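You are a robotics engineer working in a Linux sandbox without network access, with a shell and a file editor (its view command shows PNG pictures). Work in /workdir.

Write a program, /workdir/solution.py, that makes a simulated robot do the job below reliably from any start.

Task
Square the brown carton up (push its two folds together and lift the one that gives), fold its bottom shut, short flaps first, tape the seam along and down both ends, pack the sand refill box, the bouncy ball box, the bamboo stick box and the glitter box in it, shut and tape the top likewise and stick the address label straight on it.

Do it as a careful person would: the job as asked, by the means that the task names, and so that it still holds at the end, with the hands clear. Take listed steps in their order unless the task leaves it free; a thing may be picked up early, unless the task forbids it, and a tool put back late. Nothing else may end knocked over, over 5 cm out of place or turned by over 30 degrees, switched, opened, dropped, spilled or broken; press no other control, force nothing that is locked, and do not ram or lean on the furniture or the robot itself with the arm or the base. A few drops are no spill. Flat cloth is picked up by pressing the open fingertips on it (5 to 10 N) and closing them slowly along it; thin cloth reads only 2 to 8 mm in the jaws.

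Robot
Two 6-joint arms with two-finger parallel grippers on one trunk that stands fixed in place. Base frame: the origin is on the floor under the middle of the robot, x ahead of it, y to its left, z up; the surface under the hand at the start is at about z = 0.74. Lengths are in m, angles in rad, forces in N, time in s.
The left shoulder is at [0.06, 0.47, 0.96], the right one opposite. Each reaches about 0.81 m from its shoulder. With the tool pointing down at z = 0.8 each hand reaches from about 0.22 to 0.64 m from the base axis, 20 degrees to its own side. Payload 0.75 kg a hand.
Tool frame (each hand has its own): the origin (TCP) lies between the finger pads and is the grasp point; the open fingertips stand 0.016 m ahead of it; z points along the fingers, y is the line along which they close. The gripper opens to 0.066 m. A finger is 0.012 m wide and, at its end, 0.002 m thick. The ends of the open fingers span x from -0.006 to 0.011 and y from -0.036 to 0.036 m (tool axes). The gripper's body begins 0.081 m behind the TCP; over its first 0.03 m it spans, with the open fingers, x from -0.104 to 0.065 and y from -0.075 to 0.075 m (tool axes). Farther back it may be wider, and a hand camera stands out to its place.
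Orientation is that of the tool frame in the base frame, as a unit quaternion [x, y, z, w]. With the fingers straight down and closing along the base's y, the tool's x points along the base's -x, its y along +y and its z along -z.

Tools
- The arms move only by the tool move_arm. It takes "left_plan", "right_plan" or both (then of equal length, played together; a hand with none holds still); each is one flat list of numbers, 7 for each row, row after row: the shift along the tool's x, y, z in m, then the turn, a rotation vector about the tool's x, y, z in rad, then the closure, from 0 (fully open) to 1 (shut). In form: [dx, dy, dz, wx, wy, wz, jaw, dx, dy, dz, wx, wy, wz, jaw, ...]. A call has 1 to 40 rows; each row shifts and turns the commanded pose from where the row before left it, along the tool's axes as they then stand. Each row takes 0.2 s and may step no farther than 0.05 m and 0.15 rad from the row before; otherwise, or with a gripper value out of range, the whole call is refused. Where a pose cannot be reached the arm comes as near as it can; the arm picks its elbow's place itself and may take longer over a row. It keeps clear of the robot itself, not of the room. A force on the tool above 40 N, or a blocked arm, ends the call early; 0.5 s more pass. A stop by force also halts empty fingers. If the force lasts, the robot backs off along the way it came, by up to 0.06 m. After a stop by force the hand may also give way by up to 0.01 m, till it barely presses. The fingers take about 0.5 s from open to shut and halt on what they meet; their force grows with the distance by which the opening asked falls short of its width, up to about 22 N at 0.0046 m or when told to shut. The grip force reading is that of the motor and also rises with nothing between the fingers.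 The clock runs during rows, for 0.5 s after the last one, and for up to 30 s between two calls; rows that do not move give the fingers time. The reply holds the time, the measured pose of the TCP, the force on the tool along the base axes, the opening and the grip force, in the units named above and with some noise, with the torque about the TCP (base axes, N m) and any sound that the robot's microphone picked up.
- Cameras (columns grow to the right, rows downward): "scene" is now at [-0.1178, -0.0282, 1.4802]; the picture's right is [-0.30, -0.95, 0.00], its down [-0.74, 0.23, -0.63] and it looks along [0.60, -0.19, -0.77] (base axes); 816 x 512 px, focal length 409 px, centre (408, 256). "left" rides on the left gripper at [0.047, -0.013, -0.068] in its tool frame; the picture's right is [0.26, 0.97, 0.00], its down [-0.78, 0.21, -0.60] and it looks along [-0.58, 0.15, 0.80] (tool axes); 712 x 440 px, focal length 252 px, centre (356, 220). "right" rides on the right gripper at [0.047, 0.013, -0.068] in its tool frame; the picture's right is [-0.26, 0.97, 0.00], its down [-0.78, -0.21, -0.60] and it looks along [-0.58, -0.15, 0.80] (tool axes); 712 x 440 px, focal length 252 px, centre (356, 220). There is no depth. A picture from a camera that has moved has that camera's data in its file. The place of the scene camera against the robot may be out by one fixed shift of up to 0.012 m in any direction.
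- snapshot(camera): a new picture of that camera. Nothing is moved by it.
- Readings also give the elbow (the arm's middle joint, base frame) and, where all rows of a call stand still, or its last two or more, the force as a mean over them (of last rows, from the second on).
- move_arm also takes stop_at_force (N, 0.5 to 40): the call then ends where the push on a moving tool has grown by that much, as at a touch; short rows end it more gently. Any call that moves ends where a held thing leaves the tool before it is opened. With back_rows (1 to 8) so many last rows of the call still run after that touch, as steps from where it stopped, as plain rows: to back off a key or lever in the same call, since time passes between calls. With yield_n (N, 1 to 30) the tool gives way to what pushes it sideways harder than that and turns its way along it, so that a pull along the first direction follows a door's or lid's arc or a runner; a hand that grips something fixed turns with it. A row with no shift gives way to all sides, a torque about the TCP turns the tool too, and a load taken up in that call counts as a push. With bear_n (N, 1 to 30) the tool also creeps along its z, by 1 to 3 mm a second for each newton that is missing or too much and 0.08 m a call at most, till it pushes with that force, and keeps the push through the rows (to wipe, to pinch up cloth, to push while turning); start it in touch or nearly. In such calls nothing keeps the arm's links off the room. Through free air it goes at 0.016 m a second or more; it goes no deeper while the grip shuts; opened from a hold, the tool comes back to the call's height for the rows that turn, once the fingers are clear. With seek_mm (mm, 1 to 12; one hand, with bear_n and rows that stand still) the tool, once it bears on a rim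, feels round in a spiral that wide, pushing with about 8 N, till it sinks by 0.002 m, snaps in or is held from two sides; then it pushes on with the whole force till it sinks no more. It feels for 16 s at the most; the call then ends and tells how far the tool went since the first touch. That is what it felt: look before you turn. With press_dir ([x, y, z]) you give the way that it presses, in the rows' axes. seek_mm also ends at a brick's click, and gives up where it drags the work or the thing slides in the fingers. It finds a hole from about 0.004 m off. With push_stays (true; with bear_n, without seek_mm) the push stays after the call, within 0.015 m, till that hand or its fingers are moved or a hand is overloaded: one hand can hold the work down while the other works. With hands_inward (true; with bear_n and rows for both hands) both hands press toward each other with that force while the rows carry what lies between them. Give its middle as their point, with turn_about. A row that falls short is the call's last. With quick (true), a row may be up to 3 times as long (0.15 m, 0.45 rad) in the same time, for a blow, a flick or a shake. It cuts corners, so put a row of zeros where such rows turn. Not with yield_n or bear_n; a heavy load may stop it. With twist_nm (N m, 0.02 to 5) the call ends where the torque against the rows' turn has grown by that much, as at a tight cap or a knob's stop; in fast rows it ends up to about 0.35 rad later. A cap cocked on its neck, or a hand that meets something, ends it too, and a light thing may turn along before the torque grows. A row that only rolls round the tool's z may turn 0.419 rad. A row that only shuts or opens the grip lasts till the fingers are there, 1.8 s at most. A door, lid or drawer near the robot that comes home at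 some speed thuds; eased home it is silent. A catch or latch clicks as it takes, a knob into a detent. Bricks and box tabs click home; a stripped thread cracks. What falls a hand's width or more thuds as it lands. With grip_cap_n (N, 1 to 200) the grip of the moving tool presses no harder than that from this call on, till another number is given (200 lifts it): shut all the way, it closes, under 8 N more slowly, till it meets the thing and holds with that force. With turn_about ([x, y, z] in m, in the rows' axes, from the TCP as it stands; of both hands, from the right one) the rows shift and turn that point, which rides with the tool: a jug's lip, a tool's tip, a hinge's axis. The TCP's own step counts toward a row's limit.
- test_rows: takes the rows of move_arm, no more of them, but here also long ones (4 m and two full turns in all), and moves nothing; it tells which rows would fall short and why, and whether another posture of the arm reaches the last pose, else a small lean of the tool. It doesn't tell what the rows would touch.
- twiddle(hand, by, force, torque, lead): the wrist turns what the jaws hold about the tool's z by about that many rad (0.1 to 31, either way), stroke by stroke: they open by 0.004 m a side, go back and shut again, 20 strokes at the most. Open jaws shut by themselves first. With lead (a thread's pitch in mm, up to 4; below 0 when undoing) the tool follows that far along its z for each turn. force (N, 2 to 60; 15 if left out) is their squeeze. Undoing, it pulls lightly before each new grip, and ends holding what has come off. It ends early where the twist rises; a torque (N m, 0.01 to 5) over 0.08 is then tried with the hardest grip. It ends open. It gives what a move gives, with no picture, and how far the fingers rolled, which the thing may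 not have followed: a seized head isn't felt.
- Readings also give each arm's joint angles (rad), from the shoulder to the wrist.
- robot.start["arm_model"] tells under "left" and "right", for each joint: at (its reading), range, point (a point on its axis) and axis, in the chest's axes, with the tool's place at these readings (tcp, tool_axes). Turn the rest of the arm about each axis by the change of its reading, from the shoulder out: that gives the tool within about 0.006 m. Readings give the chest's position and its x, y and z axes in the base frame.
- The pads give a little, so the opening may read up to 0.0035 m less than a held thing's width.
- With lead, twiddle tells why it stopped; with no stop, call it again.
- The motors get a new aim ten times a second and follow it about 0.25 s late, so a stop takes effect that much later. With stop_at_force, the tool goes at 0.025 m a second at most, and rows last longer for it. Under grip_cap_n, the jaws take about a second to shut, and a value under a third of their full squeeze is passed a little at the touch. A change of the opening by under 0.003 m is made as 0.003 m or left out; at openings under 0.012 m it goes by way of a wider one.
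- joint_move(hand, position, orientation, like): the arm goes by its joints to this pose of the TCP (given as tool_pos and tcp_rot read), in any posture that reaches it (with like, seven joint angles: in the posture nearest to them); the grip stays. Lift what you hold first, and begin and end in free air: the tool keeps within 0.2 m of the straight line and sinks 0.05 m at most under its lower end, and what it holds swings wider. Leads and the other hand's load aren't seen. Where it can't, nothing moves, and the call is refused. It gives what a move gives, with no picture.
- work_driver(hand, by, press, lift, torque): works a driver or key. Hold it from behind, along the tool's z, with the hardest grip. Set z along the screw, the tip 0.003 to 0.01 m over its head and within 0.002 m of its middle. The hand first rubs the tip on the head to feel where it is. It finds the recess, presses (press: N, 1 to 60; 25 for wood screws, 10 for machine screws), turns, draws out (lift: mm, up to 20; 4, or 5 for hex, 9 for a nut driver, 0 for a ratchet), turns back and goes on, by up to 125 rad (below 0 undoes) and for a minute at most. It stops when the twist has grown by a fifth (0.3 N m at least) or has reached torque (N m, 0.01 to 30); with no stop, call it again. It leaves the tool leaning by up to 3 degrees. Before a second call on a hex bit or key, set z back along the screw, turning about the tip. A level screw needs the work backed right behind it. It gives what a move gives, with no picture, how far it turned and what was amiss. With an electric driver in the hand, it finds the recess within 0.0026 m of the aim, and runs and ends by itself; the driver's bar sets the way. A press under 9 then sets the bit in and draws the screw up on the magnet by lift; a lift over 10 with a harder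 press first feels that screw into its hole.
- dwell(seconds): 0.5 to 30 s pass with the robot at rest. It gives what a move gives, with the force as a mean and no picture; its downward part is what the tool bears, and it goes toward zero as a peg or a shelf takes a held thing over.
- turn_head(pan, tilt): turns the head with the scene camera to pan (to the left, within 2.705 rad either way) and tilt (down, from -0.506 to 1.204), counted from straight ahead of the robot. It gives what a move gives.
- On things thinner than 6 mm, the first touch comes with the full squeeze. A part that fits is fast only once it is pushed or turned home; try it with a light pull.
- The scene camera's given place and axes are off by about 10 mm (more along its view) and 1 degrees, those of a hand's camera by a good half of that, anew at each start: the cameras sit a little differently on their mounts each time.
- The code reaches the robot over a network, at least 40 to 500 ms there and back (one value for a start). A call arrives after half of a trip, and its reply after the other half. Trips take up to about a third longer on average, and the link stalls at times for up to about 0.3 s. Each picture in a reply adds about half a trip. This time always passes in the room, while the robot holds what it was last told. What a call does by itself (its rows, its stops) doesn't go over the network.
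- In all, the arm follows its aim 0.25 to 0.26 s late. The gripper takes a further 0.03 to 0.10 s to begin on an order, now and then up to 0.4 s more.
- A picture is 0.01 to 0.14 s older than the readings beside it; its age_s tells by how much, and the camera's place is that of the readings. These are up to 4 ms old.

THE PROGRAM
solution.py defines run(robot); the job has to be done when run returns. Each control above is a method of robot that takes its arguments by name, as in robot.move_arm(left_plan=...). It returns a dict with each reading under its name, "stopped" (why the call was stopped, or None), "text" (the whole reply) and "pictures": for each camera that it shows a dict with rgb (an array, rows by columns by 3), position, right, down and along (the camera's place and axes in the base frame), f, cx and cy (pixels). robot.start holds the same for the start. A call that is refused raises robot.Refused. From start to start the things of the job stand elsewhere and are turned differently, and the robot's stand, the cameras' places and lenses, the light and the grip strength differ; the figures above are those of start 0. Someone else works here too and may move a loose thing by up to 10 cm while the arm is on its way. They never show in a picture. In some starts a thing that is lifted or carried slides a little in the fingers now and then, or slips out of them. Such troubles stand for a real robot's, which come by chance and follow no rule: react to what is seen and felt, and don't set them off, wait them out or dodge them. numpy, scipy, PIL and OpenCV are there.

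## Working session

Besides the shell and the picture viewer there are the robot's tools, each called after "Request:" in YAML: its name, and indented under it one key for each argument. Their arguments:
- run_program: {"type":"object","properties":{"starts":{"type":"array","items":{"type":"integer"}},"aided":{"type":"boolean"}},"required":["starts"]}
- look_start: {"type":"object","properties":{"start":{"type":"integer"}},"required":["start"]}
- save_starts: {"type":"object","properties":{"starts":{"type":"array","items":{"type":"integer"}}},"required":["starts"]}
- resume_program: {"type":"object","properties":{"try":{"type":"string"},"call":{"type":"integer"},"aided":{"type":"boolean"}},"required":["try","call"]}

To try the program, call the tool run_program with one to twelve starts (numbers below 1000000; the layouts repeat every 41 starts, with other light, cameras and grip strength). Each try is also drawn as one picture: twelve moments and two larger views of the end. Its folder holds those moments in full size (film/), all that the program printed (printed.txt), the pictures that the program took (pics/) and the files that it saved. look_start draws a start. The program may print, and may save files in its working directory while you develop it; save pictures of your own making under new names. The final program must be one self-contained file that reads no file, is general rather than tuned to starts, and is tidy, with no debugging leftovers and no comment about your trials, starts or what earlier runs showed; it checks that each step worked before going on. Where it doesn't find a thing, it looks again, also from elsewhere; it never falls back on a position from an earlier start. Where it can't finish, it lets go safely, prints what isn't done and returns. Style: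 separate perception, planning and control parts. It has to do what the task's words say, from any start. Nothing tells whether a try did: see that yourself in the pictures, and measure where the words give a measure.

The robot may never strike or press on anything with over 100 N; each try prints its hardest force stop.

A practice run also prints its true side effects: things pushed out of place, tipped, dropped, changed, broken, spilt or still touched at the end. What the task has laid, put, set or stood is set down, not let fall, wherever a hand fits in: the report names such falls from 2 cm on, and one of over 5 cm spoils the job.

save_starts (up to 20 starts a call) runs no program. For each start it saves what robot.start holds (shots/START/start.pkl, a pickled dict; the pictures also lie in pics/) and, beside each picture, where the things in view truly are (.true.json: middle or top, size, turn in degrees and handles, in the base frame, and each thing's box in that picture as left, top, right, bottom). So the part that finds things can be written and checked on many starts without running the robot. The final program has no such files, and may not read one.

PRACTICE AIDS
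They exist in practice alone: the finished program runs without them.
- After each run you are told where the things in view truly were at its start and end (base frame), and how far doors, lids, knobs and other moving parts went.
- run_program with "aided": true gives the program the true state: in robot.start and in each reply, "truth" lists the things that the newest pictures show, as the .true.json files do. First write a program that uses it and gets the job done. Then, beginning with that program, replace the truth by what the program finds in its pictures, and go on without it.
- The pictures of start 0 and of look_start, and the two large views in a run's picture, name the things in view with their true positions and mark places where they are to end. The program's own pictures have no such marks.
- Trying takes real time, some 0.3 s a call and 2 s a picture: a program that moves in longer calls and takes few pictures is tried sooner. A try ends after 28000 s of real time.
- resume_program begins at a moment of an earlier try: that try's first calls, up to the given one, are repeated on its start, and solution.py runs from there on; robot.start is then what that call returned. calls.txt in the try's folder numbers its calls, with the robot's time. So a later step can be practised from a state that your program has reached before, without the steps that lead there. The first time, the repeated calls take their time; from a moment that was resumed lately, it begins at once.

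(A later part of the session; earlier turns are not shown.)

```bash
cd /workdir; cat src/ways.py
```

```text
# ------------------------------------------------ planning: poses of the hands

PARKING = [level(x, y, STAND, np.pi / 2) for x, y in product((-0.015, 0.07), (-0.052, 0.052))]
STACKS = [(SAND, 1), (BALL, -1), (BAMBOO, 1), (GLITTER, -1)]
WALL = LONG + BOARD


def aside(q):
    """A posture out of the way and out of the picture, with the wrist much as it is at q."""
    return vec(0, -0.45, 2.15, q[3], np.sign(q[4]) * np.clip(abs(q[4]), 0.5, 1.3), q[5])


def at(p, R, point=(0, 0, TIP)):
    """The tool pose that puts a point of the tool, by default between the fingertips, at p."""
    return pose(np.asarray(p, float) - R @ point, R)


def leaning(toward, tilt, camera):
    """Axes of a tool that points down but for a lean, with its camera facing a given way."""
    z = -EZ * np.cos(rad(tilt)) - unit(toward) * np.sin(rad(tilt))
    return axes(z, cross(z, camera))


def lifted(T, by):
    return shifted(T, by * EZ)


def backed(T, by):
    return T @ pose((0, 0, -by))


def best_merit(hand, poses, blocks):
    return max((merit for merit, _ in rate(hand, poses, blocks)), default=-1.0)


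def balls_in_hand(held, balls):
    return np.column_stack([apply(inv(held), balls[:, :3]), balls[:, 3]])


def box_balls(box):
    return np.array([[x * box.size[0] / 4, 0, 0, 0.022] for x in (-1, 1)])


def box_grips(box, leans, rolls=(0,)):
    """Grips across a box's width: the tool's pose on the lying box, and on the box once the pads have aligned it."""
    spot = vec(0, 0, box.size[2] / 2 - 0.018)
    for roll, lean, half in product(rolls, leans, (0, np.pi)):
        R = leaning(EX, lean, EX)
        yield at(spot, rot_z(half) @ rot_x(rad(roll)) @ R), at(spot, R)


def plan_transfer(box, hands, grips, spots, pick_blocks, place_blocks):
    """The best way to take a box to one of the spots, as (merit, hand, grip, held, spot)."""
    best, best_worth = None, -np.inf
    for i, ((grip, held), hand) in enumerate(product(grips, hands)):
        if 1 - 0.02 * i <= best_worth:
            break
        taken = box.frame @ grip
        merit = best_merit(hand, [lifted(taken, 0.07), taken], pick_blocks)
        for spot in spots:
            if merit - 0.02 * i > best_worth:
                put = lifted(spot, box.size[2] / 2) @ held
                both = min(merit, best_merit(hand, [lifted(put, 0.08), put], place_blocks))
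                if both - 0.02 * i > best_worth:
                    best, best_worth = (both, hand, grip, held, spot), both - 0.02 * i
    return best


def flat_outline(ground):
    s = np.linspace(-1, 1, 15)[:, None]
    rim = np.vstack([sign * e + s * f for sign in (1, -1) for e, f in ((EX, EY), (EY, EX))])
    return apply(ground, rim * (HIGH + FLAP, LONG + WIDE + BOARD, 0) + (0, -WIDE, 0.005))


def drag_runs(grounds):
    """Options for pressing open fingers on the flat carton and sliding it through the given places."""
    way = [grounds[0]] + through(grounds, 0.02, 0.08)
    for tilt, toward, yaw in product((0, 25), (1, -1), (0, np.pi, np.pi / 2, -np.pi / 2)):
        if tilt or toward > 0:
            press = at((0, -0.09, 2 * BOARD), rot_z(yaw) @ leaning(toward * EX, tilt, EX))
            run = [ground @ press for ground in way]
            yield run, [lifted(run[0], 0.05), *run[::3], run[-1], lifted(run[-1], 0.05)]


def poke(ground, hand, y, z, tilt=17):
    """Open fingertips against a fold of the lying carton."""
    out = SIDE[hand] * EY
    if hand == "left":
        return ground @ at((0, y + 0.0115, z), leaning(out, tilt, out), (0.006, 0, TIP))
    return ground @ at((0, y, z), leaning(out, tilt, out), (-0.006, 0, TIP))


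def bend(ground, skew, out=0.0):
    """The right hand at the upper right fold of the lying carton, opened by `skew` degrees."""
    s = rad(skew)
    return poke(ground, "right", -WALL - 2 * WIDE * np.cos(s) - out, 2 * WIDE * np.sin(s) - 0.0105)


def pin(ground, x, z):
    """Shut fingers on the flap that lies on the table."""
    toward = vec(-0.94, 0.34, 0)
    return ground @ at((x, 0.02, z), leaning(toward, 43, toward))


def squeeze_runs(ground):
    left, right = partial(poke, ground, "left"), partial(poke, ground, "right")
    return ([left(0.113, 0.06), left(0.111, 0), left(0.1, 0, 40), left(0.13, 0.03, 35)],
            [right(-0.26, 0.06), right(-0.256, 0.005), right(-0.21, 0.005), bend(ground, 40), bend(ground, 80)])


def bending_runs(ground, skew):
    return ([pin(ground, -0.134, 0.04), pin(ground, -0.108, 0.018), pin(ground, -0.108, 0)],
            [bend(ground, skew, 0.025), bend(ground, 90), bend(ground, 135)])


def squeeze_merit(room, ground):
    blocks, outline = room.blocks("carton", "table"), flat_outline(ground)
    merit = min(clearance(outline, blocks) / 0.015, 1 + room.inside_table(outline) / 0.03)
    for hand, run in zip(HANDS * 2, squeeze_runs(ground) + bending_runs(ground, 30)):
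        if merit > 0:
            merit = min(merit, best_merit(hand, run, blocks))
    return merit


def best_place(merit_of, places, enough=0.7):
    """The first of the places that is good enough, or else the best."""
    best = (-np.inf, None)
    for place in places:
        best = max(best, (merit_of(place), place), key=lambda k: k[0])
        if best[0] >= enough:
            break
    return best


def places_round(x, y, z, yaw, spans):
    """Level frames round a preferred one, the nearest first."""
    grid = sorted(product((0, 1, -1, 2, -2), repeat=3), key=lambda k: np.dot(k, k))
    return [level(x + i * spans[0], y + j * spans[1], z, rad(yaw + k * spans[2])) for i, j, k in grid]


def drag_way(room, start, goal):
    """Places through which the flat carton passes the other things with the most room."""
    blocks = room.blocks("carton", "table")

    def room_along(grounds):
        return min(clearance(flat_outline(ground), blocks) for ground in through(grounds, 0.02, 0.1))

    ways = [[start, goal]]
    for s, dx, dy in product((0.5, 0.15, 0.85), (0, -0.03, -0.06), (0, 0.04, -0.04, 0.08)):
        ways.append([start, shifted(pose(blend(start, goal, 0.5)[:3, 3], blend(start, goal, s)[:3, :3]), (dx, dy, 0)), goal])
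    enough = min(0.01, clearance(flat_outline(start), blocks) - 0.002)
    return best_place(room_along, ways, enough)[1]


class Clamp:
    """One hand's part in carrying the carton between open fingertips on its end walls."""

    SQUEEZE = {"left": 0.005, "right": 0.014}

    def __init__(self, hand, way, up, height, flip, leans):
        def hold(frame, share, out):
            b, s = rad(np.interp(share, np.linspace(0, 1, len(leans)), leans)), SIDE[hand]
            R = axes(-s * EX * np.cos(b) - up * np.sin(b), flip * cross(EX, up))
            return frame @ at((s * (WALL + out + 0.006 * abs(np.sin(b))), 0, height), R)

        self.before = [hold(*way[0], out) for out in (0.032, 0.012)]
        self.run = [hold(*stage, -self.SQUEEZE[hand]) for stage in way]
        self.after = [hold(*way[-1], out) for out in (0.012, 0.035)]

    def option(self):
        return self, [self.before[0], *self.run[::2], self.after[1]]


def clamps(way, up, height, left, right):
    """Each hand's options for a carry; `left` and `right` list (flip, leans from the start to the end)."""
    return {hand: [Clamp(hand, way, up, height, flip, leans).option() for flip, *leans in kinds]
            for hand, kinds in zip(HANDS, (left, right))}


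def staged(frames):
    """A close run through four frames, each with the share that is done of the way from the second to the third."""
    rise, cross_over, sink = (steps(A, B, 0.02, 0.08) for A, B in zip(frames, frames[1:]))
    return ([(T, 0) for T in frames[:1] + rise] + [(T, (i + 1) / len(cross_over)) for i, T in enumerate(cross_over)]
            + [(T, 1) for T in sink])


def standing_up(frame, place):
    goal = level(*place[:2, 3], ON_FLAPS + 0.001, yaw_of(place))
    way = staged([frame, lifted(frame, ON_FLAPS + 0.031 - frame[2, 3]), lifted(goal, 0.03), goal])
    return clamps(way, -EY, 0, [(1, 35, 35), (1, 35, 20), (-1, 35, 35)], [(-1, 35, -25), (-1, 35, -10), (-1, 45, -35)])


def turning_over(frame, place):
    depth = 0.033
    first, last = frame @ pose((0, 0, -depth)), level(*place[:2, 3], ON_BOTTOM + depth + 0.002, yaw_of(place))
    way = []
    for s in np.linspace(0, 1, 45):
        share = np.clip((s - 0.15) / 0.7, 0, 1)
        axis = blend(first, last, share)
        axis[2, 3] = np.interp(s, (0, 0.15, 0.4, 0.6, 0.85, 1),
                               (first[2, 3], first[2, 3] + 0.04, 0.905, 0.905, last[2, 3] + 0.04, last[2, 3]))
        way.append((axis @ pose(R=rot_x(-np.pi * np.clip((s - 0.1) / 0.8, 0, 1))) @ pose((0, 0, depth)), share))
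    return clamps(way, EZ, -depth, [(1, 34, 6, -28), (1, 34, 30, -38)], [(1, 46, 38, -24), (1, 40, 25, -30)])


def sliding(frame, place, height):
    goal = level(*place[:2, 3], frame[2, 3], yaw_of(place))
    way = staged([frame, lifted(frame, 0.003), lifted(goal, 0.003), goal])
    kinds = [(flip, lean, lean) for lean, flip in product((45, 35, 55), (1, -1))]
    return clamps(way, EZ, height, kinds, kinds)


def on_flap(out, half, drop, angle, radius, off):
    """A point beside a flap folded by `angle`: `radius` from its hinge and `off` outside it (rim frame)."""
    f = rad(angle)
    return out * (half - radius * np.sin(f) + off * np.cos(f)) + EZ * (radius * np.cos(f) + off * np.sin(f) - drop)


def push_short(rim, hand, angle):
    out = SIDE[hand] * EX
    radius = np.interp(angle, (0, 50, 90, 110), (0.047, 0.04, 0.034, 0.03))
    return rim @ at(on_flap(out, LONG, BOARD, angle, radius, 0.0075), leaning(out, 35, -out))


def hold_shorts(rim, yaw, z):
    return rim @ at((0, 0.04, z), leaning(EY, 3, rot_z(rad(yaw)) @ -EY))


def pinch_far(rim, angle):
    """The left hand on the near end of the far long flap."""
    hinge = pose((0, -WIDE - BOARD / 2, 0), rot_x(-rad(angle)))
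    return rim @ hinge @ pose((0.078, 0, 0.047), leaning(EX, 68, EX))


def push_near(rim, yaw, angle):
    """The right hand on the outside of the near long flap."""
    p = on_flap(EY, WIDE + BOARD / 2, 0, angle, 0.055 - 0.0001 * angle, 0.008) - 0.02 * EX
    return rim @ at(p, leaning((-0.8, 1, 0), 36, rot_z(rad(yaw)) @ -EY))


def spread_near(rim, angle):
    """The right hand on the inside of the near long flap."""
    return rim @ at(on_flap(EY, WIDE + BOARD / 2, 0, angle, 0.052, -0.008), leaning(EY, 5 - 0.15 * angle, -EY))


def hold_longs(rim, z, x=0.06, y=0.0):
    return rim @ at((x, y, z), leaning(EX, 66, EX))


def hold_beside_seam(rim, z):
    toward = vec(0.5, -1, 0)
    return rim @ at((0.016, -0.054, z), leaning(toward, 52, -toward))


GUN_GRIP = pose((0.05, 0, 0.003), axes((np.sin(rad(40)), 0, -np.cos(rad(40))), -EY))
TAPE_DOWN, ON_WALL, ON_TOP = -0.047, WALL + ROLLER_RADIUS, BOARD / 2 + ROLLER_RADIUS
TAPE_KEYS = [(-0.15, -0.03, -55), (-ON_WALL, TAPE_DOWN, -55), (-ON_WALL, 0.012, -52), (-0.09, ON_TOP, 0), (0.02, ON_TOP, 10),
             (0.095, ON_TOP, 22), (0.128, 0.012, 62), (ON_WALL, TAPE_DOWN, 62), (0.15, TAPE_DOWN, 40), (0.17, 0.08, 30)]


def gun_at(rim, x, z, pitch, y=0.0):
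    """The gun's frame with its roller at (x, y, z) over the seam, tipped along the seam by `pitch`."""
    c, s = np.cos(rad(pitch)), np.sin(rad(pitch))
    ahead, side = -EZ * c - EX * s, EZ * s - EX * c
    return rim @ at((x, y, z), np.column_stack([ahead, side, cross(ahead, side)]), ROLLER)


def standing_merit(room, place, runs):
    """How well the carton stands at a place, and the hands can make the runs (hand, poses) there."""
    blocks, corners = room.blocks("carton", "gun"), apply(place, CORNERS * (WALL, WIDE + BOARD, HIGH))
    merit = min(1.7 + room.inside_table(corners) / 0.03, clearance(corners, room.blocks("carton", "table")) / 0.02)
    for hand, poses in runs:
        if merit > 0:
            merit = min(merit, best_merit(hand, poses, blocks))
    return merit


def shutting_merit(room, place):
    rim = lifted(place, HIGH)
    runs = [("right", [gun_at(rim, *key) @ GUN_GRIP for key in TAPE_KEYS]),
            ("left", [hold_beside_seam(rim, 0)]), ("left", [hold_longs(rim, 0)]),
            ("left", [pinch_far(rim, angle) for angle in (-25, 25, 68)])]
    runs += [(hand, [push_short(rim, hand, angle) for angle in (-25, 60, 125)]) for hand in HANDS]
    return standing_merit(room, place, runs)


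def packing_merit(room, place):
    rim = lifted(place, HIGH)
    merit = standing_merit(room, place, [("left", [pinch_far(rim, 0), pinch_far(rim, -55)]),
                                         ("right", [spread_near(rim, 15), spread_near(rim, -55)])])
    if merit > 0:
        for hand, options in turning_over(room.carton.frame, place).items():
            merit = min(merit, choose(hand, options, room.blocks("carton"))[0])
    return merit


def label_grips():
    """Pinches on the label's overhanging end, in the label's frame."""
    for yaw, pitch, flip in product((0, -20, 20, -40), (25, 32), (1, -1)):
        R = rot_z(rad(yaw)) @ axes((np.cos(rad(pitch)), 0, -np.sin(rad(pitch))), flip * EZ)
        yield at((0.013 - LABEL_HALF[0], 0, 0), R)
```

```bash
cd /workdir; cat src/job.py
```

```text
# --------------------------------------------------------------- the job

def near(A, B, distance=0.02, angle=0.2):
    d, a = gap(A, B)
    return d < distance and a < angle


class Job:
    def __init__(self, robot):
        self.rig, self.room = Rig(robot), Room()
        self.eyes = Eyes(robot, self.rig, self.room)
        self.gun_home, self.gun_grip = None, GUN_GRIP

    def steps(self):
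        return [("look round", self.look_round), ("make room", self.park_boxes), ("square the carton up", self.square_up),
                ("stand the carton up", self.stand_up), ("fold the bottom's short flaps", self.fold_short_flaps),
                ("fold the bottom's long flaps", self.fold_long_flaps), ("tape the bottom", self.tape),
                ("turn the carton over", self.turn_over), ("spread the top flaps", self.spread_flaps),
                ("pack the boxes", self.pack), ("set the carton for shutting", self.set_for_shutting),
                ("fold the top's short flaps", self.fold_short_flaps), ("fold the top's long flaps", self.fold_long_flaps),
                ("tape the top", self.tape), ("stick the label on", self.label), ("take the hands away", self.stand_back)]

    # moving up to the work

    def stand_back(self):
        self.rig.travel(self.room.blocks(), **{hand: aside(self.rig.arms[hand].aim) for hand in HANDS})

    def reach(self, touching, stay=False, **options):
        """Go to the best of each hand's options; a hand without any stands back, unless it is to stay."""
        rest = {} if stay else {hand: aside(self.rig.arms[hand].aim) for hand in HANDS if hand not in options}
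        return self.rig.begin(self.room.blocks(), self.room.blocks(*touching), options, rest)

    def reach_carton(self, options_for, touching=("carton",)):
        """Bring the hands before the carton as it is now. Returns the carton and the keys of the chosen options."""
        for _ in range(4):
            planned = self.room.carton
            keys = self.reach(touching, **options_for(planned))
            carton = self.eyes.carton()
            if near(carton.frame, planned.frame):
                return carton, keys
        raise Trouble("the carton does not keep its place")

    def reach_runs(self, runs_for, touching=("carton",)):
        def options_for(carton):
            return {hand: [(None, run)] for hand, run in zip(HANDS, runs_for(carton)) if run}
        return self.reach_carton(options_for, touching)[0]

    def look_round(self):
        self.eyes.survey(self.stand_back)

    # the boxes

    def move_box(self, name, hands, grips_of, spots, touching=(), rise=0.08):
        """Carry a box to one of the spots and set it down; True if it was held all the way."""
        rig, room = self.rig, self.room
        for _ in range(4):
            box = room.boxes[name]
            merit, hand, grip, held, spot = plan_transfer(box, hands, list(grips_of(box)), spots,
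                                                          room.blocks(name, "table"), room.blocks(name, *touching))
            if merit <= 0:
                raise Trouble(f"the {name} is out of reach")
            rig.set_jaw(hand, JAW_SPAN)
            self.reach((name, "table"), **{hand: [(None, [lifted(box.frame @ grip, 0.06), box.frame @ grip])]})
            seen = self.eyes.box(name, hand)
            if near(seen.frame, box.frame):
                break
        else:
            raise Trouble(f"the {name} does not keep its place")
        taken = seen.frame @ grip
        rig.go(**{hand: lifted(taken, 0.026)})
        rig.settle(hand)
        rig.go(**{hand: taken}, shift=0.015)
        rig.grip(**{hand: 0})
        rig.go(**{hand: lifted(taken, 0.06)})

        def holding():
            return abs(rig.opening(hand) - box.size[1]) < 0.008

        put = lifted(spot, box.size[2] / 2) @ held
        try:
            if holding():
                del room.boxes[name]
                rig.arms[hand].load = balls_in_hand(held, box_balls(box))
                self.reach(touching, stay=True, **{hand: [(None, [lifted(put, rise), put])]})
                rig.go(**{hand: lifted(put, 0.015)})
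                rig.settle(hand)
        except Trouble:
            if holding():
                raise
        finally:
            room.boxes[name] = box
        carried = holding()
        if carried:
            rig.go(**{hand: lifted(put, 0.001)}, shift=0.007)
            room.boxes[name] = Box(put @ inv(held), box.size)
            rig.grip(**{hand: box.size[1] + 0.012})
            rig.go(**{hand: lifted(put, rise)})
        rig.arms[hand].load = None
        return carried

    def park_boxes(self):
        """Set the boxes on the robot's stand, out of the carton's way."""
        room, grips_of = self.room, partial(box_grips, leans=(0, 15, -15, 30, -30), rolls=(0, 14, -14))
        waiting, free = list(room.boxes), list(PARKING)
        for _ in range(10):
            if not waiting:
                return
            spots = [free[0], free[0] @ level(0, 0, 0, np.pi)]
            name = max(waiting, key=lambda n: plan_transfer(room.boxes[n], HANDS, list(grips_of(room.boxes[n])), spots,
                                                            room.blocks(n, "table"), room.blocks(n))[0])
            if self.move_box(name, HANDS, grips_of, spots, rise=0.05):
                waiting.remove(name)
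                free.pop(0)
            else:
                self.stand_back()
                self.eyes.box(name)
        raise Trouble("the boxes cannot be held")

    def pack(self):
        room, floors = self.room, {1: 0.0, -1: 0.0}
        for name, end in STACKS:
            for _ in range(4):
                spot = room.carton.frame @ level(end * 0.046, 0, 2 * BOARD - HIGH + floors[end], np.pi * (end < 0))
                grips_of = lambda box: box_grips(box, leans=(-14,))
                if self.move_box(name, ("right",), grips_of, [spot], ("carton", "table", *BOX_SIZES), rise=0.16 - floors[end]):
                    break
                self.stand_back()
                self.eyes.box(name)
            else:
                raise Trouble(f"the {name} cannot be held")
            floors[end] += room.boxes.pop(name).size[2]
            self.eyes.carton()

    # squaring up

    def place_flat(self):
        """Slide the flat carton to where both hands can get at its folds."""
        rig, room = self.rig, self.room
        merit_of = partial(squeeze_merit, room)
        if merit_of(room.carton.ground()) >= 0.25:
            return
        best, goal = best_place(merit_of, places_round(0.445, -0.09, TABLE, 0, (0.015, 0.03, 10)), 0.55)
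        for _ in range(5):
            start = room.carton.ground()
            if merit_of(start) >= min(0.25, best - 0.1):
                return
            way = drag_way(room, start, goal)
            options, blocks = list(drag_runs(way)), room.blocks("carton", "table")
            hand = max(HANDS, key=lambda h: choose(h, options, blocks)[0])
            rig.set_jaw(hand, JAW_SPAN)
            run = self.reach(("carton", "table"), **{hand: options})[hand]
            if not near(self.eyes.carton().ground(), start):
                continue
            rig.go(**{hand: lifted(run[0], 0.008)})
            rig.press(hand, run[:1] * 2 + run, vec(0, 0, TIP), -9 * EZ)
            rig.go(**{hand: [lifted(run[-1], 0.012), lifted(run[-1], 0.07)]})
            self.eyes.carton()

    def squeeze(self, higher):
        """Push the folds together and lift the right one."""
        rig = self.rig
        rig.set_jaw("left", JAW_SPAN)
        rig.set_jaw("right", JAW_SPAN)
        ground = self.reach_runs(lambda c: squeeze_runs(c.ground()), ("carton", "table")).ground()
        left, right = partial(poke, ground, "left"), partial(poke, ground, "right")

        def tips():
            return [apply(inv(ground) @ rig.pose(hand), (-0.006, 0, TIP)) for hand in HANDS]

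        rig.go(left=left(0.11, 0.012), right=right(-0.254, 0.016))
        rig.settle(*HANDS)
        rig.go(left=left(0.11, -0.006), right=right(-0.254, -0.003), shift=0.006)
        low, high = tips()[0][2] - 0.0055, tips()[1][2] + 0.005 + higher
        rig.go(left=left(0.11, low), right=right(-0.254, high))
        rig.settle("right", within=0.001)
        for k in range(7):
            y = -0.212 + 0.006 * k
            rig.go(left=left(0.102 - 0.002 * k, low), right=right(y, high), shift=0.008)
            if max(np.linalg.norm(rig.force(hand)) for hand in HANDS) > 27:
                break
        began = tips()[1][1]

        def rising(skew, share):
            return right(began + 2 * WIDE * (1 - np.cos(rad(skew))) + share * (y - began),
                         high + 2 * WIDE * np.sin(rad(skew)) - 0.005)

        rig.go(right=[rising(*k) for k in ((4, 1), (8, 1), (14, 0.95), (22, 0.85), (30, 0.7))], shift=0.004)
        stop = tips()[0][1]
        if self.eyes.carton(skew=rad(30)).skew < rad(15):
            rig.go(left=left(stop + 0.02, 0.04), right=right(-0.26, 0.08))
            return
        ground = ground @ pose((0, stop - WALL, 0))
        for skew in (48, 60, 70, 78):
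            rig.go(left=poke(ground, "left", WALL - 0.004, low - 0.001, 17 + 0.46 * (skew - 30)),
                   right=bend(ground, skew, -0.009), shift=0.012)
        rig.go(right=[bend(ground, 60, 0.005), bend(ground, 45, 0.02)])
        rig.go(left=poke(ground, "left", WALL + 0.025, 0.03, 35))
        self.eyes.carton(skew=rad(30))

    def bend_over(self, seconds):
        """Bend the carton beyond square, so that it springs back to square."""
        rig = self.rig
        rig.set_jaw("left", 0)
        carton = self.reach_runs(lambda c: bending_runs(c.ground(), deg(c.skew)), ("carton", "table"))
        ground = carton.ground()
        rig.go(left=pin(ground, -0.108, 0.018))
        rig.go(left=pin(ground, -0.108, -0.005), shift=0.008)
        rig.go(right=[bend(ground, skew, -0.008) for skew in np.linspace(deg(carton.skew), 134, 9)], shift=0.015)
        rig.wait(seconds)
        rig.go(right=[bend(ground, 100), bend(ground, 85, 0.01), bend(ground, 72, 0.025)])
        rig.go(left=[pin(ground, -0.11, 0.02), pin(ground, -0.134, 0.04)])
        self.eyes.carton(skew=rad(85))

    def square_up(self):
        for higher in (0, -0.002, 0.002, -0.001, 0.001):
            if self.room.carton.skew > rad(12):
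                break
            self.place_flat()
            self.squeeze(higher)
        for seconds in (12, 15, 30):
            if not rad(12) < self.room.carton.skew < rad(80):
                break
            self.bend_over(seconds)
        if self.room.carton.skew < rad(74):
            raise Trouble("the carton does not come square")

    # carrying the carton

    def carry(self, clamps_for):
        rig = self.rig
        rig.set_jaw("left", JAW_SPAN)
        rig.set_jaw("right", JAW_SPAN)
        planned = {}

        def options_for(carton):
            planned.update(clamps_for(carton.frame))
            return planned

        carton, keys = self.reach_carton(options_for, ("carton", "table"))
        fresh = clamps_for(carton.frame)
        left, right = (fresh[h][[key for key, _ in planned[h]].index(keys[h])][0] for h in HANDS)
        rig.go(left=left.before[1], right=right.before[1])
        rig.settle(*HANDS)
        rig.go(left=left.run[0], right=right.run[0], shift=0.006)
        rig.go(left=left.run[1:], right=right.run[1:], shift=0.03, angle=0.14)
        rig.go(left=left.after[0], right=right.after[0], shift=0.008)
        rig.go(left=left.after[1], right=right.after[1])

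    def shutting_place(self, height):
        merit, place = best_place(partial(shutting_merit, self.room), places_round(0.39, -0.11, height, 133, (0.012, 0.02, 4)))
        if merit <= 0:
            raise Trouble("there is no place at which to shut the carton")
        return place

    def stand_up(self):
        place = self.shutting_place(ON_FLAPS)
        self.carry(partial(standing_up, place=place))
        self.room.carton.frame = place
        if not near(self.eyes.carton().frame, place, 0.04, 0.3):
            raise Trouble("the carton does not stand")

    def turn_over(self):
        merit, place = best_place(partial(packing_merit, self.room), places_round(0.39, -0.10, ON_BOTTOM, 105, (0.012, 0.02, 6)), 0.5)
        if merit <= 0:
            raise Trouble("there is no place at which to pack the carton")
        self.carry(partial(turning_over, place=place))
        self.room.carton = Carton(place, flaps=[[0] * 4, [90] * 4])
        if not near(self.eyes.carton().frame, place, 0.04, 0.3):
            raise Trouble("the carton does not stand")

    def set_for_shutting(self):
        place = self.shutting_place(ON_BOTTOM)
        self.carry(partial(sliding, place=place, height=0.02))
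        self.room.carton.frame = place
        self.eyes.carton()

    # the flaps

    def spread_flaps(self):
        """Bend the long flaps outward, so that the hand fits between them."""
        rig = self.rig
        rig.set_jaw("left", 0.045)
        rig.set_jaw("right", 0.04)

        def runs(carton):
            far, own = partial(pinch_far, carton.rim()), partial(spread_near, carton.rim())
            return [backed(far(0), 0.06), far(0), far(-55), backed(far(-25), 0.06)], [lifted(own(20), 0.05), own(20), own(-55)]

        rim = self.reach_runs(runs).rim()
        rig.go(left=backed(pinch_far(rim, 0), 0.04), right=lifted(spread_near(rim, 20), 0.025))
        rig.settle(*HANDS)
        rig.go(left=pinch_far(rim, 0), right=spread_near(rim, 15), shift=0.015)
        rig.grip(left=0)
        for angles in (np.linspace(0, -58, 12), np.linspace(-55, -28, 4)):
            rig.go(left=[pinch_far(rim, a) for a in angles], right=[spread_near(rim, a - 5) for a in angles])
            rig.wait(3 if len(angles) > 4 else 0.5)
        rig.grip(left=0.04)
        rig.go(left=backed(pinch_far(rim, -28), 0.07), right=lifted(spread_near(rim, -5), 0.06))
        self.room.carton = self.room.carton.with_flaps(long=-28)
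        self.eyes.carton()

    def fold_short_flaps(self):
        rig = self.rig
        rig.set_jaw("left", JAW_SPAN)
        rig.set_jaw("right", JAW_SPAN)
        deepest = 145 if self.room.carton.frame[2, 3] > ON_BOTTOM + 0.03 else 128
        angles = np.linspace(0, deepest, 13)
        rim = self.reach_runs(lambda c: [[push_short(c.rim(), h, a) for a in (-28, *angles[::3])] for h in HANDS]).rim()
        rig.go(**{h: push_short(rim, h, -15) for h in HANDS})
        rig.settle(*HANDS)
        rig.go(**{h: [push_short(rim, h, a) for a in angles] for h in HANDS}, shift=0.008)
        rig.wait(6)
        rig.go(**{h: [push_short(rim, h, a) for a in (110, 85, 60)] + [lifted(push_short(rim, h, 20), 0.04)] for h in HANDS})
        self.room.carton = self.room.carton.with_flaps(short=72)
        if self.eyes.carton().flaps[0, ::2].min() < 55:
            raise Trouble("the short flaps do not stay down")

    def fold_long_flaps(self):
        rig = self.rig
        rig.set_jaw("left", 0.04)
        rig.set_jaw("right", JAW_SPAN)

        def options(carton):
            rim, (_, near_angle, _, far_angle) = carton.rim(), carton.flaps[0]
            far = partial(pinch_far, rim)
            return {"left": [(None, [backed(far(far_angle), 0.06), far(far_angle), far(25), far(68), backed(far(55), 0.06)])],
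                    "right": [(yaw, [hold_shorts(rim, yaw, z) for z in (0.09, -0.015, 0.1)]
                               + [push_near(rim, yaw, a) for a in (near_angle - 25, 98)]) for yaw in (-14, 14, -25, 25)]}

        carton, keys = self.reach_carton(options)
        rim, (_, near_angle, _, far_angle) = carton.rim(), carton.flaps[0]
        far, own, hold = partial(pinch_far, rim), partial(push_near, rim, keys["right"]), partial(hold_shorts, rim, keys["right"])
        rig.go(left=backed(far(far_angle), 0.04), right=hold(0.035))
        rig.settle(*HANDS)
        rig.go(left=far(far_angle), shift=0.015)
        rig.grip(left=0)
        rig.go(right=hold(-0.016), shift=0.008)
        rig.go(left=[far(a) for a in np.linspace(far_angle, 38, 5)], shift=0.008)
        rig.go(right=hold(0.09))
        rig.set_jaw("right", 0)
        rig.go(left=[far(50), far(60), far(70)], right=[hold(0.1), lifted(own(near_angle - 25), 0.05), own(near_angle - 25)])
        rig.go(right=[own(a) for a in np.linspace(near_angle, 98, 8)], shift=0.01)
        rig.wait(3)
        rig.go(left=far(52))
        rig.grip(left=0.03)
        rig.go(left=backed(far(50), 0.06))
        rig.go(right=[own(70), own(40), lifted(own(10), 0.02)], shift=0.02)
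        self.room.carton = carton.with_flaps(short=84, long=45)
        if self.eyes.carton().flaps[0, 1::2].min() < 28:
            raise Trouble("the long flaps do not stay down")

    # taping

    def take_gun(self):
        rig, room = self.rig, self.room
        rig.set_jaw("right", JAW_SPAN)
        for _ in range(4):
            planned = room.gun
            grip = planned @ GUN_GRIP
            self.reach(("gun", "table"), right=[(None, [backed(grip, 0.06), grip, lifted(grip, 0.035)])])
            if near(self.eyes.gun("right"), planned):
                break
        grip = room.gun @ GUN_GRIP
        self.gun_home = room.gun if self.gun_home is None else self.gun_home
        rig.go(right=backed(grip, 0.04))
        rig.settle("right")
        rig.go(right=grip, shift=0.015)
        rig.settle("right")
        rig.grip(right=0)
        rig.go(right=lifted(grip, 0.035), shift=0.015)
        room.gun = None
        self.gun_grip = self.eyes.grip_on_gun()
        rig.arms["right"].load = balls_in_hand(self.gun_grip, GUN_BALLS)

    def put_gun_back(self):
        rig, put = self.rig, self.gun_home @ self.gun_grip
        self.reach(("table",), stay=True, right=[(None, [lifted(put, 0.035), put, backed(put, 0.06)])])
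        rig.go(right=lifted(put, 0.015))
        rig.go(right=lifted(put, 0.001), shift=0.005)
        rig.grip(right=0.05)
        rig.go(right=backed(put, 0.06))
        rig.arms["right"].load, self.room.gun = None, self.gun_home

    def tape(self):
        rig = self.rig
        self.take_gun()
        rig.set_jaw("left", JAW_SPAN)
        rim = self.reach_runs(lambda c: ([hold_longs(c.rim(), 0.085), hold_longs(c.rim(), 0)],
                                         [gun_at(c.rim(), *key) @ self.gun_grip for key in TAPE_KEYS]), ("carton", "table")).rim()
        rig.go(left=[hold_longs(rim, 0.06, y=-0.006), hold_longs(rim, 0.03, y=-0.004)], shift=0.01)
        rig.set_jaw("left", 0.05)
        rig.go(left=hold_longs(rim, -0.008), shift=0.006)
        gun = Taping(rig, rim, self.gun_grip)
        gun.up_first_wall()
        gun.onto_top()
        rig.go(left=hold_longs(rim, 0.05, 0.12))
        rig.set_jaw("left", 0)
        self.room.carton = self.room.carton.with_flaps(90, 90)
        self.reach(("carton",), stay=True, left=[(None, [hold_beside_seam(rim, 0.04), hold_beside_seam(rim, 0)])])
        rig.go(left=hold_beside_seam(rim, -0.011), shift=0.01)
        gun.along_top()
        gun.down_last_wall()
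        gun.tear_off()
        rig.go(left=hold_beside_seam(rim, 0.08))
        self.put_gun_back()
        if self.eyes.carton().flaps[0, 1::2].min() < 80:
            raise Trouble("the tape does not hold")

    # the label

    def label(self):
        raise Trouble("not written")


class Taping:
    """Rolls the held gun over the seam. Places are the roller's x and z in the rim frame, and the gun's pitch."""

    def __init__(self, rig, rim, grip):
        self.rig, self.rim, self.grip = rig, rim, grip
        self.roller = apply(inv(grip), ROLLER)
        self.key, self.y, self.shift = vec(*TAPE_KEYS[0], 0, 0), 0.0, 0.0
        self.brace = None

    def where(self):
        return apply(inv(self.rim) @ self.rig.pose("right"), self.roller)

    def roll(self, *keys, step=0.006):
        """Move through keys (x, z, pitch, force along x, force along z); True if more tape was drawn."""
        rig, keys, run = self.rig, [self.key] + [vec(*key) for key in keys], []
        for a, b in zip(keys, keys[1:]):
            n = int(max(1, np.ceil(np.abs((b - a) / (step, step, 5, 2.5, 2.5)).max())))
            run += [a + (b - a) * (i + 1) / n for i in range(n)]
        self.key = keys[-1]
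        way = rig.solve("right", [gun_at(self.rim, x + self.shift, z, pitch, self.y) @ self.grip for x, z, pitch, *_ in run])
        forces = [self.rim[:3, :3] @ (key[3], 0, key[4]) for key in run]
        paths = {"right": [pushing("right", q, self.roller, force) for q, force in zip(way, forces)]}
        if self.brace is not None:
            paths["left"] = [pushing("left", self.brace, (0, 0, TIP), -0.8 * force * (1, 1, 0)) for force in forces]
        rig.play(**paths)
        self.y = np.clip(self.y - 0.6 * self.where()[1], -0.015, 0.015)
        return rig.heard("rip")

    def up_first_wall(self):
        self.roll((-0.15, -0.04, -55, 0, 0), (-0.125, TAPE_DOWN, -55, 0, 0), step=0.012)
        self.roll((-ON_WALL, TAPE_DOWN, -55, 0, 0), (-ON_WALL, TAPE_DOWN, -55, 6.5, 0))
        self.roll((-ON_WALL, -0.024, -55, 6.5, 0))
        self.roll((-ON_WALL, -0.002, -55, 6.5, 0))
        self.shift = np.clip(self.where()[0] + ON_WALL - 0.002, -0.01, 0.015)

    def onto_top(self):
        self.roll((-ON_WALL - 0.002, 0.012, -52, 2, 0), (-0.11, 0.022, -40, 0, 0), (-0.09, 0.024, -5, 0, 0))
        self.roll((-0.09, ON_TOP, -2, 0, 0), (-0.09, ON_TOP, 0, 0, -6.5))
        self.roll((-0.06, ON_TOP, 2, 0, -6.5))

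    def along_top(self):
        self.brace = self.rig.arms["left"].aim
        self.roll((0.02, ON_TOP, 10, 0, -6.5), step=0.008)
        self.roll((0.093, ON_TOP, 22, 0, -6.5), step=0.008)

    def down_last_wall(self):
        self.roll((0.095, 0.02, 30, 0, 0), (0.112, 0.022, 48, 0, 0), (0.128, 0.012, 62, 0, 0), (0.128, -0.008, 62, 0, 0))
        self.roll((ON_WALL, -0.008, 62, 0, 0), (ON_WALL, -0.008, 62, -9, 0))
        self.roll((ON_WALL, -0.028, 62, -9, 0))
        self.roll((ON_WALL, TAPE_DOWN, 62, -9, 0))

    def tear_off(self):
        self.roll((ON_WALL, TAPE_DOWN, 45, -4, 0), (0.14, TAPE_DOWN, 32, 0, 0), (0.16, 0, 30, 0, 0), (0.17, 0.08, 30, 0, 0), step=0.012)


def run(robot):
    job = Job(robot)
    todo = job.steps()
    for i, (name, step) in enumerate(todo):
        try:
            step()
        except (Trouble, robot.Refused) as why:
            print(f"Stopped, because {why}. Not done: {', '.join(name for name, _ in todo[i:])}.")
            return
```

```bash
cd /workdir; cat src/dev.py; cat mock.py; cat t1.py; cat t4.py
```

```text
# ================================================================ development only
import os, json, pickle, signal, threading, builtins, time, traceback
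np.set_printoptions(precision=3, suppress=True, linewidth=200)
MOCK = 'MOCK' in os.environ
CFG = dict(resume=None, stop=None, watch=3000, truth=True, verbose=(), keep=False, extra=False)
def print(*a, **k):
    if MOCK: builtins.print(*a, **k)
    else:
        with open('log.txt', 'a') as f: builtins.print(*a, **k, file=f)
import sys, types
if __name__ != 'solution':
    _m = sys.modules['solution'] = types.ModuleType('solution')
    for _k, _v in list(globals().items()):
        if isinstance(_v, type) and _v.__module__ == __name__: _v.__module__ = 'solution'; setattr(_m, _k, _v)
def watchdog(seconds):
    def bark(*a): raise SystemError('watchdog')
    signal.signal(signal.SIGALRM, bark); signal.alarm(int(seconds))
    t = threading.Timer(seconds + 30, lambda: os._exit(3)); t.daemon = True; t.start()
OFFS = {12: ((16,-1,-12,-50,15,25), (-14,0,-7,31,20,4)), 21: ((11,-9,5,-67,-28,-71), (8,-13,26,13,-66,30)), 24: ((-9,8,-17,41,20,-82), (-13,-4,1,24,4,24))}
def which(robot):
    p = vec(*robot.start['left_tool_pos'])
    for n in range(200):
        f = f'/workdir/shots/{n}/start.pkl'
        if os.path.exists(f) and np.linalg.norm(pickle.load(open(f, 'rb'))['left_tool_pos'] - p) < 0.002: return n
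def mm(v): return '[' + ' '.join('%.0f' % x for x in np.ravel(v) * 1000) + ']'
def nn(v): return '[' + ' '.join('%.0f' % x for x in np.ravel(v)) + ']'
def describe(c):
    F = c.frame
    return 'at%s yaw%.0f up%.2f th%.0f fl%s%s' % (mm(F[:3, 3]), deg(yaw_of(F)), F[2, 2], deg(c.skew), nn(c.flaps[0]), '' if np.abs(c.flaps[1]).max() < 4 or c.flaps[1].min() > 86 else nn(c.flaps[1]))
WALLS = ('left', 'front', 'right', 'back')
def true_carton(things, flipped=False, skew=None, flaps=None):
    D = {t['name']: t for t in things if t['name'].startswith('brown carton') and 'inside' not in t['name']}
    th = [t['now'] if 'back' not in k else 180 - t['now'] for k, t in D.items() if k.endswith('wall')]
    th = rad(th[0]) if th else skew
    fl = np.zeros((2, 4)) if flaps is None else np.array(flaps)
    if flipped: fl = fl[::-1][:, [0, 3, 2, 1]]
    names = []
    for k, w in enumerate(WALLS):
        names.append('brown carton' + ('' if w == 'front' else f' {w} wall'))
        for e, end in enumerate(('bottom', 'top')):
            names.append(f'brown carton {w} {end} flap')
            if names[-1] in D: fl[e, k] = D[names[-1]]['now']
    M = Carton(np.eye(4), th, fl).panels().mean(axis=1)
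    P = np.array([m for m, n in zip(M, names) if n in D]); Q = np.array([D[n]['centre'] for n in names if n in D])
    if len(P) < 3: return None
    R = Rotation.align_vectors(Q - Q.mean(0), P - P.mean(0))[0].as_matrix(); F = pose(Q.mean(0) - R @ P.mean(0), R)
    if F[2, 2] < -0.5: F, fl = F @ pose(R=rot_x(np.pi)), fl[::-1][:, [0, 3, 2, 1]]
    return Carton(F, th, fl)
def true_box(t):
    F = level(*t['centre'], rad(t['yaw'] + 90)); return Box(F, BOX_SIZES[t['name']])
def true_gun(t): return level(*t['handles'][0], rad(t['yaw']))
def true_label(t):
    yaw = wrap(rad(t['yaw'] + 90), np.pi); return level(*t['centre'], yaw)
class Spy:
    def __init__(s, robot): s.r, s.n, s.start, s.Refused, s.t, s.pics = robot, 0, robot.start, robot.Refused, robot.start.get('t', 0), 0
    def __getattr__(s, k):
        def call(**kw):
            s.n += 1
            o = getattr(s.r, k)(**kw); s.t = o.get('t', s.t); s.pics += k == 'snapshot'
            if k == 'snapshot' and not MOCK:
                pic = o['pictures'][kw['camera']]; job = s.job
                rec = dict(camera=kw['camera'], n=s.n, step=s.step, tag=[f.name for f in traceback.extract_stack()][-7:-1], reading={a: b for a, b in o.items() if a not in ('pictures', 'text')}, pic={a: b for a, b in pic.items() if a != 'rgb'},
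                           room=job.room.__dict__, offsets={h: job.rig.arms[h].offset for h in HANDS}, jpg=cv2.imencode('.png', np.asarray(pic['rgb']))[1] if CFG['keep'] else None)
                with open('looks.pkl', 'ab') as f: pickle.dump(rec, f)
            for l in o.get('text', '').split('\n'):
                if 'heard' in l: print('   t%.1f' % s.t, l)
            if o.get('stopped'): print('   t%.1f STOP' % s.t, o['stopped'][:110])
            return o
        return call
def hands(rig):
    return ' '.join('%s%se%sF%so%.0f' % (h[0], mm(apply(rig.pose(h), (0, 0, TIP))), mm(rig.pose(h)[:3, 3] - rig.aim(h)[:3, 3]), nn(rig.force(h)), rig.opening(h) * 1000) for h in HANDS)
class TruthEyes:
    def __init__(s, robot, rig, room): s.robot, s.rig, s.room, s.seen, s.flipped = robot, rig, room, {}, False
    def snap(s, c='scene'):
        o = s.robot.snapshot(camera=c); s.now = o.get('truth') or []; s.seen.update({t['name']: t for t in s.now}); return s.now
    def survey(s, stand_back):
        n = which(s.robot); room = s.room
        if not MOCK:
            for h, o in zip(HANDS, OFFS[n]): s.rig.set_offset(h, vec(*o) / 1000)
        s.seen = {t['name']: t for c in ('scene', 'left', 'right') for t in json.load(open(f'/workdir/shots/{n}/pics/000_{c}.true.json'))['things']}
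        room.carton = true_carton(s.seen.values()); room.boxes = {n: true_box(s.seen[n]) for n in BOX_SIZES if n in s.seen}
        room.feeder = true_label(s.seen['address label']); room.leaflet_front = 0.69
        room.carton = Carton.lying_on(level(*room.carton.ground()[:2, 3], TABLE, yaw_of(room.carton.ground())), room.carton.skew)
        stand_back()
        if not MOCK: s.robot.turn_head(pan=-0.15, tilt=1.0); s.snap()
        room.gun = true_gun(s.seen['red tape gun']) if 'red tape gun' in s.seen else level(0.38, min(-0.478, room.carton.frame[1, 3] - 0.3), GUN_Z, 0.1)
    def carton(s, skew=None):
        old = s.room.carton
        if MOCK:
            if skew is not None: s.room.carton = Carton.lying_on(old.ground(), skew)
            return s.room.carton
        if CFG['extra']: s.snap('left'); s.snap('right')
        c = true_carton(s.snap(), old.frame[2, 3] < ON_BOTTOM + 0.02 and old.frame[2, 2] > 0.5, old.skew, old.flaps)
        print('t%.0f' % s.robot.t, 'carton', describe(c), hands(s.rig))
        if c.frame[2, 2] > 0.95: c.frame = level(*c.frame[:3, 3], yaw_of(c.frame))
        elif abs(c.frame[2, 2]) < 0.1: c = Carton.lying_on(level(*c.ground()[:2, 3], TABLE, yaw_of(c.ground())), c.skew)
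        s.room.carton = c; return c
    def box(s, name, camera='scene'):
        old = s.room.boxes[name]
        if not MOCK and name in [t['name'] for t in s.snap(camera)]:
            b = true_box(s.seen[name])
            if gap(b.frame, old.frame)[1] > np.pi / 2: b.frame = b.frame @ level(0, 0, 0, np.pi)
            s.room.boxes[name] = b; print('t%.0f' % s.robot.t, name, mm(b.frame[:3, 3]), 'moved', mm(b.frame[:3, 3] - old.frame[:3, 3]), '%.0f' % deg(gap(b.frame, old.frame)[1]))
        return s.room.boxes[name]
    def gun(s, camera='scene'):
        if not MOCK: s.snap(camera); s.room.gun = true_gun(s.seen['red tape gun'])
        return s.room.gun
    def grip_on_gun(s):
        if not MOCK:
            s.snap('right'); g = s.seen['red tape gun']; G = s.rig.pose('right') @ inv(GUN_GRIP)
            print('   gun in hand', mm(G[:3, :3].T @ (g['centre'] - apply(G, [0.0938, 0.0169, 0]))), mm(G[:3, :3].T @ (g['handles'][0] - G[:3, 3])))
        return GUN_GRIP
_roll = Taping.roll
def _logged_roll(s, *keys, **k):
    r = _roll(s, *keys, **k)
    if not MOCK: print('t%.0f' % s.rig.robot.t, 'roll', mm(s.key[:2]), nn(s.key[2:]), 'at', mm(s.where()), 'y%.0f sh%.0f' % (s.y * 1000, s.shift * 1000), 'F', nn(s.rig.force('right')), r)
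    return r
Taping.roll = _logged_roll
_play = Rig.play
def _logged_play(s, *a, **k):
    r = _play(s, *a, **k)
    if s.verbose and not MOCK:
        extra = ''
        if s.verbose > 1:
            o = s.robot.snapshot(camera='scene'); c = true_carton(o['truth'], False, np.pi / 2); extra = describe(c) if c else ''
        print('  t%.1f' % s.robot.t, hands(s), extra)
    return r
Rig.play, Rig.verbose = _logged_play, 0
_choose = choose
def run(robot):
    global Eyes
    watchdog(CFG['watch']); t0 = time.time()
    if CFG['truth']: Eyes = TruthEyes
    robot = Spy(robot); job = robot.job = Job(robot); todo = job.steps(); first = 0; saved = {}
    if CFG['resume'] and not MOCK:
        for run_name in CFG['resume']:
            D = pickle.load(open(f'/workdir/runs/{run_name}/states.pkl', 'rb'))
            miss = {i: abs(d['t'] - robot.t) + 100 * np.abs(d['q'] - joints_of(job.rig.reading, 'left')).max() for i, d in D.items()}
            first = min(miss, key=miss.get)
            if miss[first] < 3: break
        else: raise SystemError('no state')
        saved = {i: d for i, d in D.items() if i <= first}; d = pickle.loads(D[first]['state']); robot.n = D[first]['n'] + robot.n
        for h in HANDS: job.rig.arms[h].__dict__.update(d['arms'][h])
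        job.room.__dict__.update(d['room']); job.__dict__.update(d['job']); job.eyes.__dict__.update(d['eyes'])
    for i, (name, step) in enumerate(todo):
        if i < first: continue
        keep = lambda o, *skip: {k: v for k, v in o.__dict__.items() if k not in ('robot', 'rig', 'room', 'eyes')}
        if not MOCK:
            saved[i] = dict(t=robot.t, n=robot.n, q=joints_of(job.rig.reading, 'left'), state=pickle.dumps(dict(arms={h: a.__dict__ for h, a in job.rig.arms.items()}, room=job.room.__dict__, job=keep(job), eyes=keep(job.eyes))))
            pickle.dump(saved, open('states.pkl', 'wb'))
        print('## %d %s: t%.0f call %d pics %d real %.0f' % (i, name, robot.t, robot.n, robot.pics, time.time() - t0))
        if CFG['stop'] is not None and i >= CFG['stop']: return
        robot.step = i; job.rig.verbose = dict(CFG['verbose']).get(i, 0)
        try: step()
        except (Trouble, robot.Refused) as why:
            print('!! TROUBLE t%.0f' % robot.t, name, why, [f'{f.name}:{f.lineno}' for f in traceback.extract_tb(why.__traceback__)][1:]); return
    print('## done t%.0f call %d real %.0f' % (robot.t, robot.n, time.time() - t0))
"""kinematic dry run: python3 mock.py START..."""
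import os,sys,pickle,json,numpy as np
from scipy.spatial.transform import Rotation
os.environ['MOCK']='1'
import solution as S
class Mock:
    class Refused(Exception): pass
    def __init__(s,n):
        s.start=pickle.load(open(f'shots/{n}/start.pkl','rb')); s.t=0; s.o=dict(s.start,text='',stopped=None,pictures={}); s.n=0
        s.T={h:S.pose(s.o[h+'_tool_pos'],Rotation.from_quat(s.o[h+'_tcp_rot']).as_matrix()) for h in S.HANDS}
        s.q={h:S.joints_of(s.o,h) for h in s.T}; s.job=None
    def move_arm(s,**kw):
        s.n+=1
        for h in s.T:
            if h+'_plan' not in kw: continue
            rows=np.array(kw[h+'_plan']).reshape(-1,7); assert 1<=len(rows)<=40
            for i,r in enumerate(rows):
                assert np.linalg.norm(r[:3])<=0.05 and np.linalg.norm(r[3:6])<=0.15,r
                s.T[h]=s.T[h]@S.pose(r[:3],S.turn(r[3:6]))
                q=S.inverse(h,s.T[h],s.q[h],0.0)
                if q is None: print('!! UNREACHABLE',h,'call',s.n,'row',i,s.T[h][:3,3].round(3),s.T[h][:3,2].round(2))
                else:
                    if np.abs(q-s.q[h]).max()>0.6: print('!! JUMP',h,'call',s.n,'row',i,s.q[h].round(2),q.round(2))
                    s.q[h]=q
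            s.o[h+'_tool_pos']=list(s.T[h][:3,3]); s.o[h+'_tcp_rot']=list(Rotation.from_matrix(s.T[h][:3,:3]).as_quat())
            s.o[h+'_joint angles']=list(np.insert(s.q[h]*S.JOINT_SIGN[h],2,0)); s.o[h+'_opening']=round(0.066*(1-rows[-1,6]),3) or 0.047
        sep=S.separation(*[S.arm_balls(h,s.q[h]) for h in s.T])
        if sep<0.005: print('!! CLOSE %.3f'%sep,'call',s.n)
        s.t+=0.7+0.2*len(rows); s.o['t']=s.t
        return dict(s.o)
    def joint_move(s,hand,position,orientation,like):
        s.T[hand]=S.pose(position,Rotation.from_quat(orientation).as_matrix()); s.q[hand]=np.delete(like,2)*S.JOINT_SIGN[hand]; s.t+=2; print('   jump',hand)
        return s.move_arm(**{hand+'_plan':[0]*6+[1-s.o[hand+'_opening']/0.066]})
    def dwell(s,seconds): s.t+=seconds; s.o['t']=s.t; return dict(s.o)
    def __getattr__(s,k): return lambda **kw: dict(s.o)
if __name__=='__main__':
    import io,contextlib
    S.CFG.update(truth=True,resume=None,stop=None)
    _c=S.Rig.begin
    def begin(rig,blocks,work,options,goals):
        m={h:round(float(S.choose(h,o,work,rig.arms[h].aim)[0]),2) for h,o in options.items()}
        if min(m.values())<0.45: print('   low merit',m)
        return _c(rig,blocks,work,options,goals)
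    S.Rig.begin=begin
    _p=S.Rig.press
    def press(rig,hand,poses,point,force):
        r=_p(rig,hand,poses,point,force); room=rig.room; g=poses[-1]@S.inv(poses[0])@room.carton.ground(); room.carton=S.Carton.lying_on(g,room.carton.skew); print('   dragged',hand,S.mm(g[:3,3]),round(S.deg(S.yaw_of(g)))); return r
    S.Rig.press=press
    _i=S.Job.__init__
    def init(j,r): _i(j,r); j.rig.room=j.room
    S.Job.__init__=init
    verbose='-v' in sys.argv
    for n in [int(a) for a in sys.argv[1:] if a!='-v']:
        m=Mock(n); b=io.StringIO()
        try:
            with contextlib.redirect_stdout(b): S.run(m)
        finally:
            L=b.getvalue().splitlines()
            if verbose: print('\n'.join(L))
            else:
                out=[]; step=''
                for l in L:
                    if l.startswith('## '): step=l.split()[1]
                    else: out.append(step+':'+' '.join(l.split())[:150])
                print(n,'t',round(m.t),' | '.join(out[:14]))
import os; os.environ['MOCK']='1'
from solution import *
def layout(n):
    room=Room(); seen={t['name']: t for c in ('scene', 'left', 'right') for t in json.load(open(f'/workdir/shots/{n}/pics/000_{c}.true.json'))['things']}
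    room.carton=true_carton(seen.values()); room.gun=true_gun(seen['red tape gun']); room.feeder=true_label(seen['address label']); room.leaflet_front=0.69
    return room
def info(h,run,blocks):
    out=[]
    for q in postures(h,run[0]):
        w=follow(h,through(run,0.04,0.16),q)
        if w is None: out.append('x'); continue
        w=np.array(w); b=np.array([arm_balls(h,q) for q in w]); b[:,FINGERTIPS,3]-=0.012
        out.append('ease %.2f clr %.3f q3min %.2f |q5|min %.2f q2max %.2f |q6|max %.2f'%(ease(w),distances(b.reshape(-1,4),blocks).min(),w[:,2].min(),np.abs(w[:,4]).min(),w[:,1].max(),np.abs(w[:,5]).max()))
    return out
if __name__=='__main__':
  room=layout(12); B=room.blocks('carton','table')
  for g in (level(0.448,-0.09,TABLE,0),level(0.448,-0.06,TABLE,0.15),level(0.43,-0.06,TABLE,0.15)):
    print(mm(g[:3,3]),clearance(flat_outline(g),B))
    for h,run in zip(HANDS*2,squeeze_runs(g)+bending_runs(g,30)): print(h,info(h,run,B))
from t3 import *
import t3
t3.BODY=np.array([block(np.eye(4),(-WALL,-0.0735,-0.1205),(WALL,0.0735,0.1205))])
def job(k):
    x,y,yaw=k; F=Carton.lying_on(level(x,y,TABLE,rad(yaw)),np.pi/2).frame; goal=level(0.39,-0.11,ON_FLAPS,rad(133))
    w=staged([F, lifted(F, ON_FLAPS + 0.031 - F[2, 3]), lifted(goal, 0.03), goal])[::2]
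    return k,[best(h,w,0,(g,)) for h in HANDS for g in (50,-50,130,230)]
if __name__=='__main__':
  with Pool(2) as p:
    for r in p.imap(job,[(0.45,-0.15,0),(0.45,-0.1,0),(0.44,-0.12,15),(0.44,-0.12,-15)]): print(r,flush=True)
```

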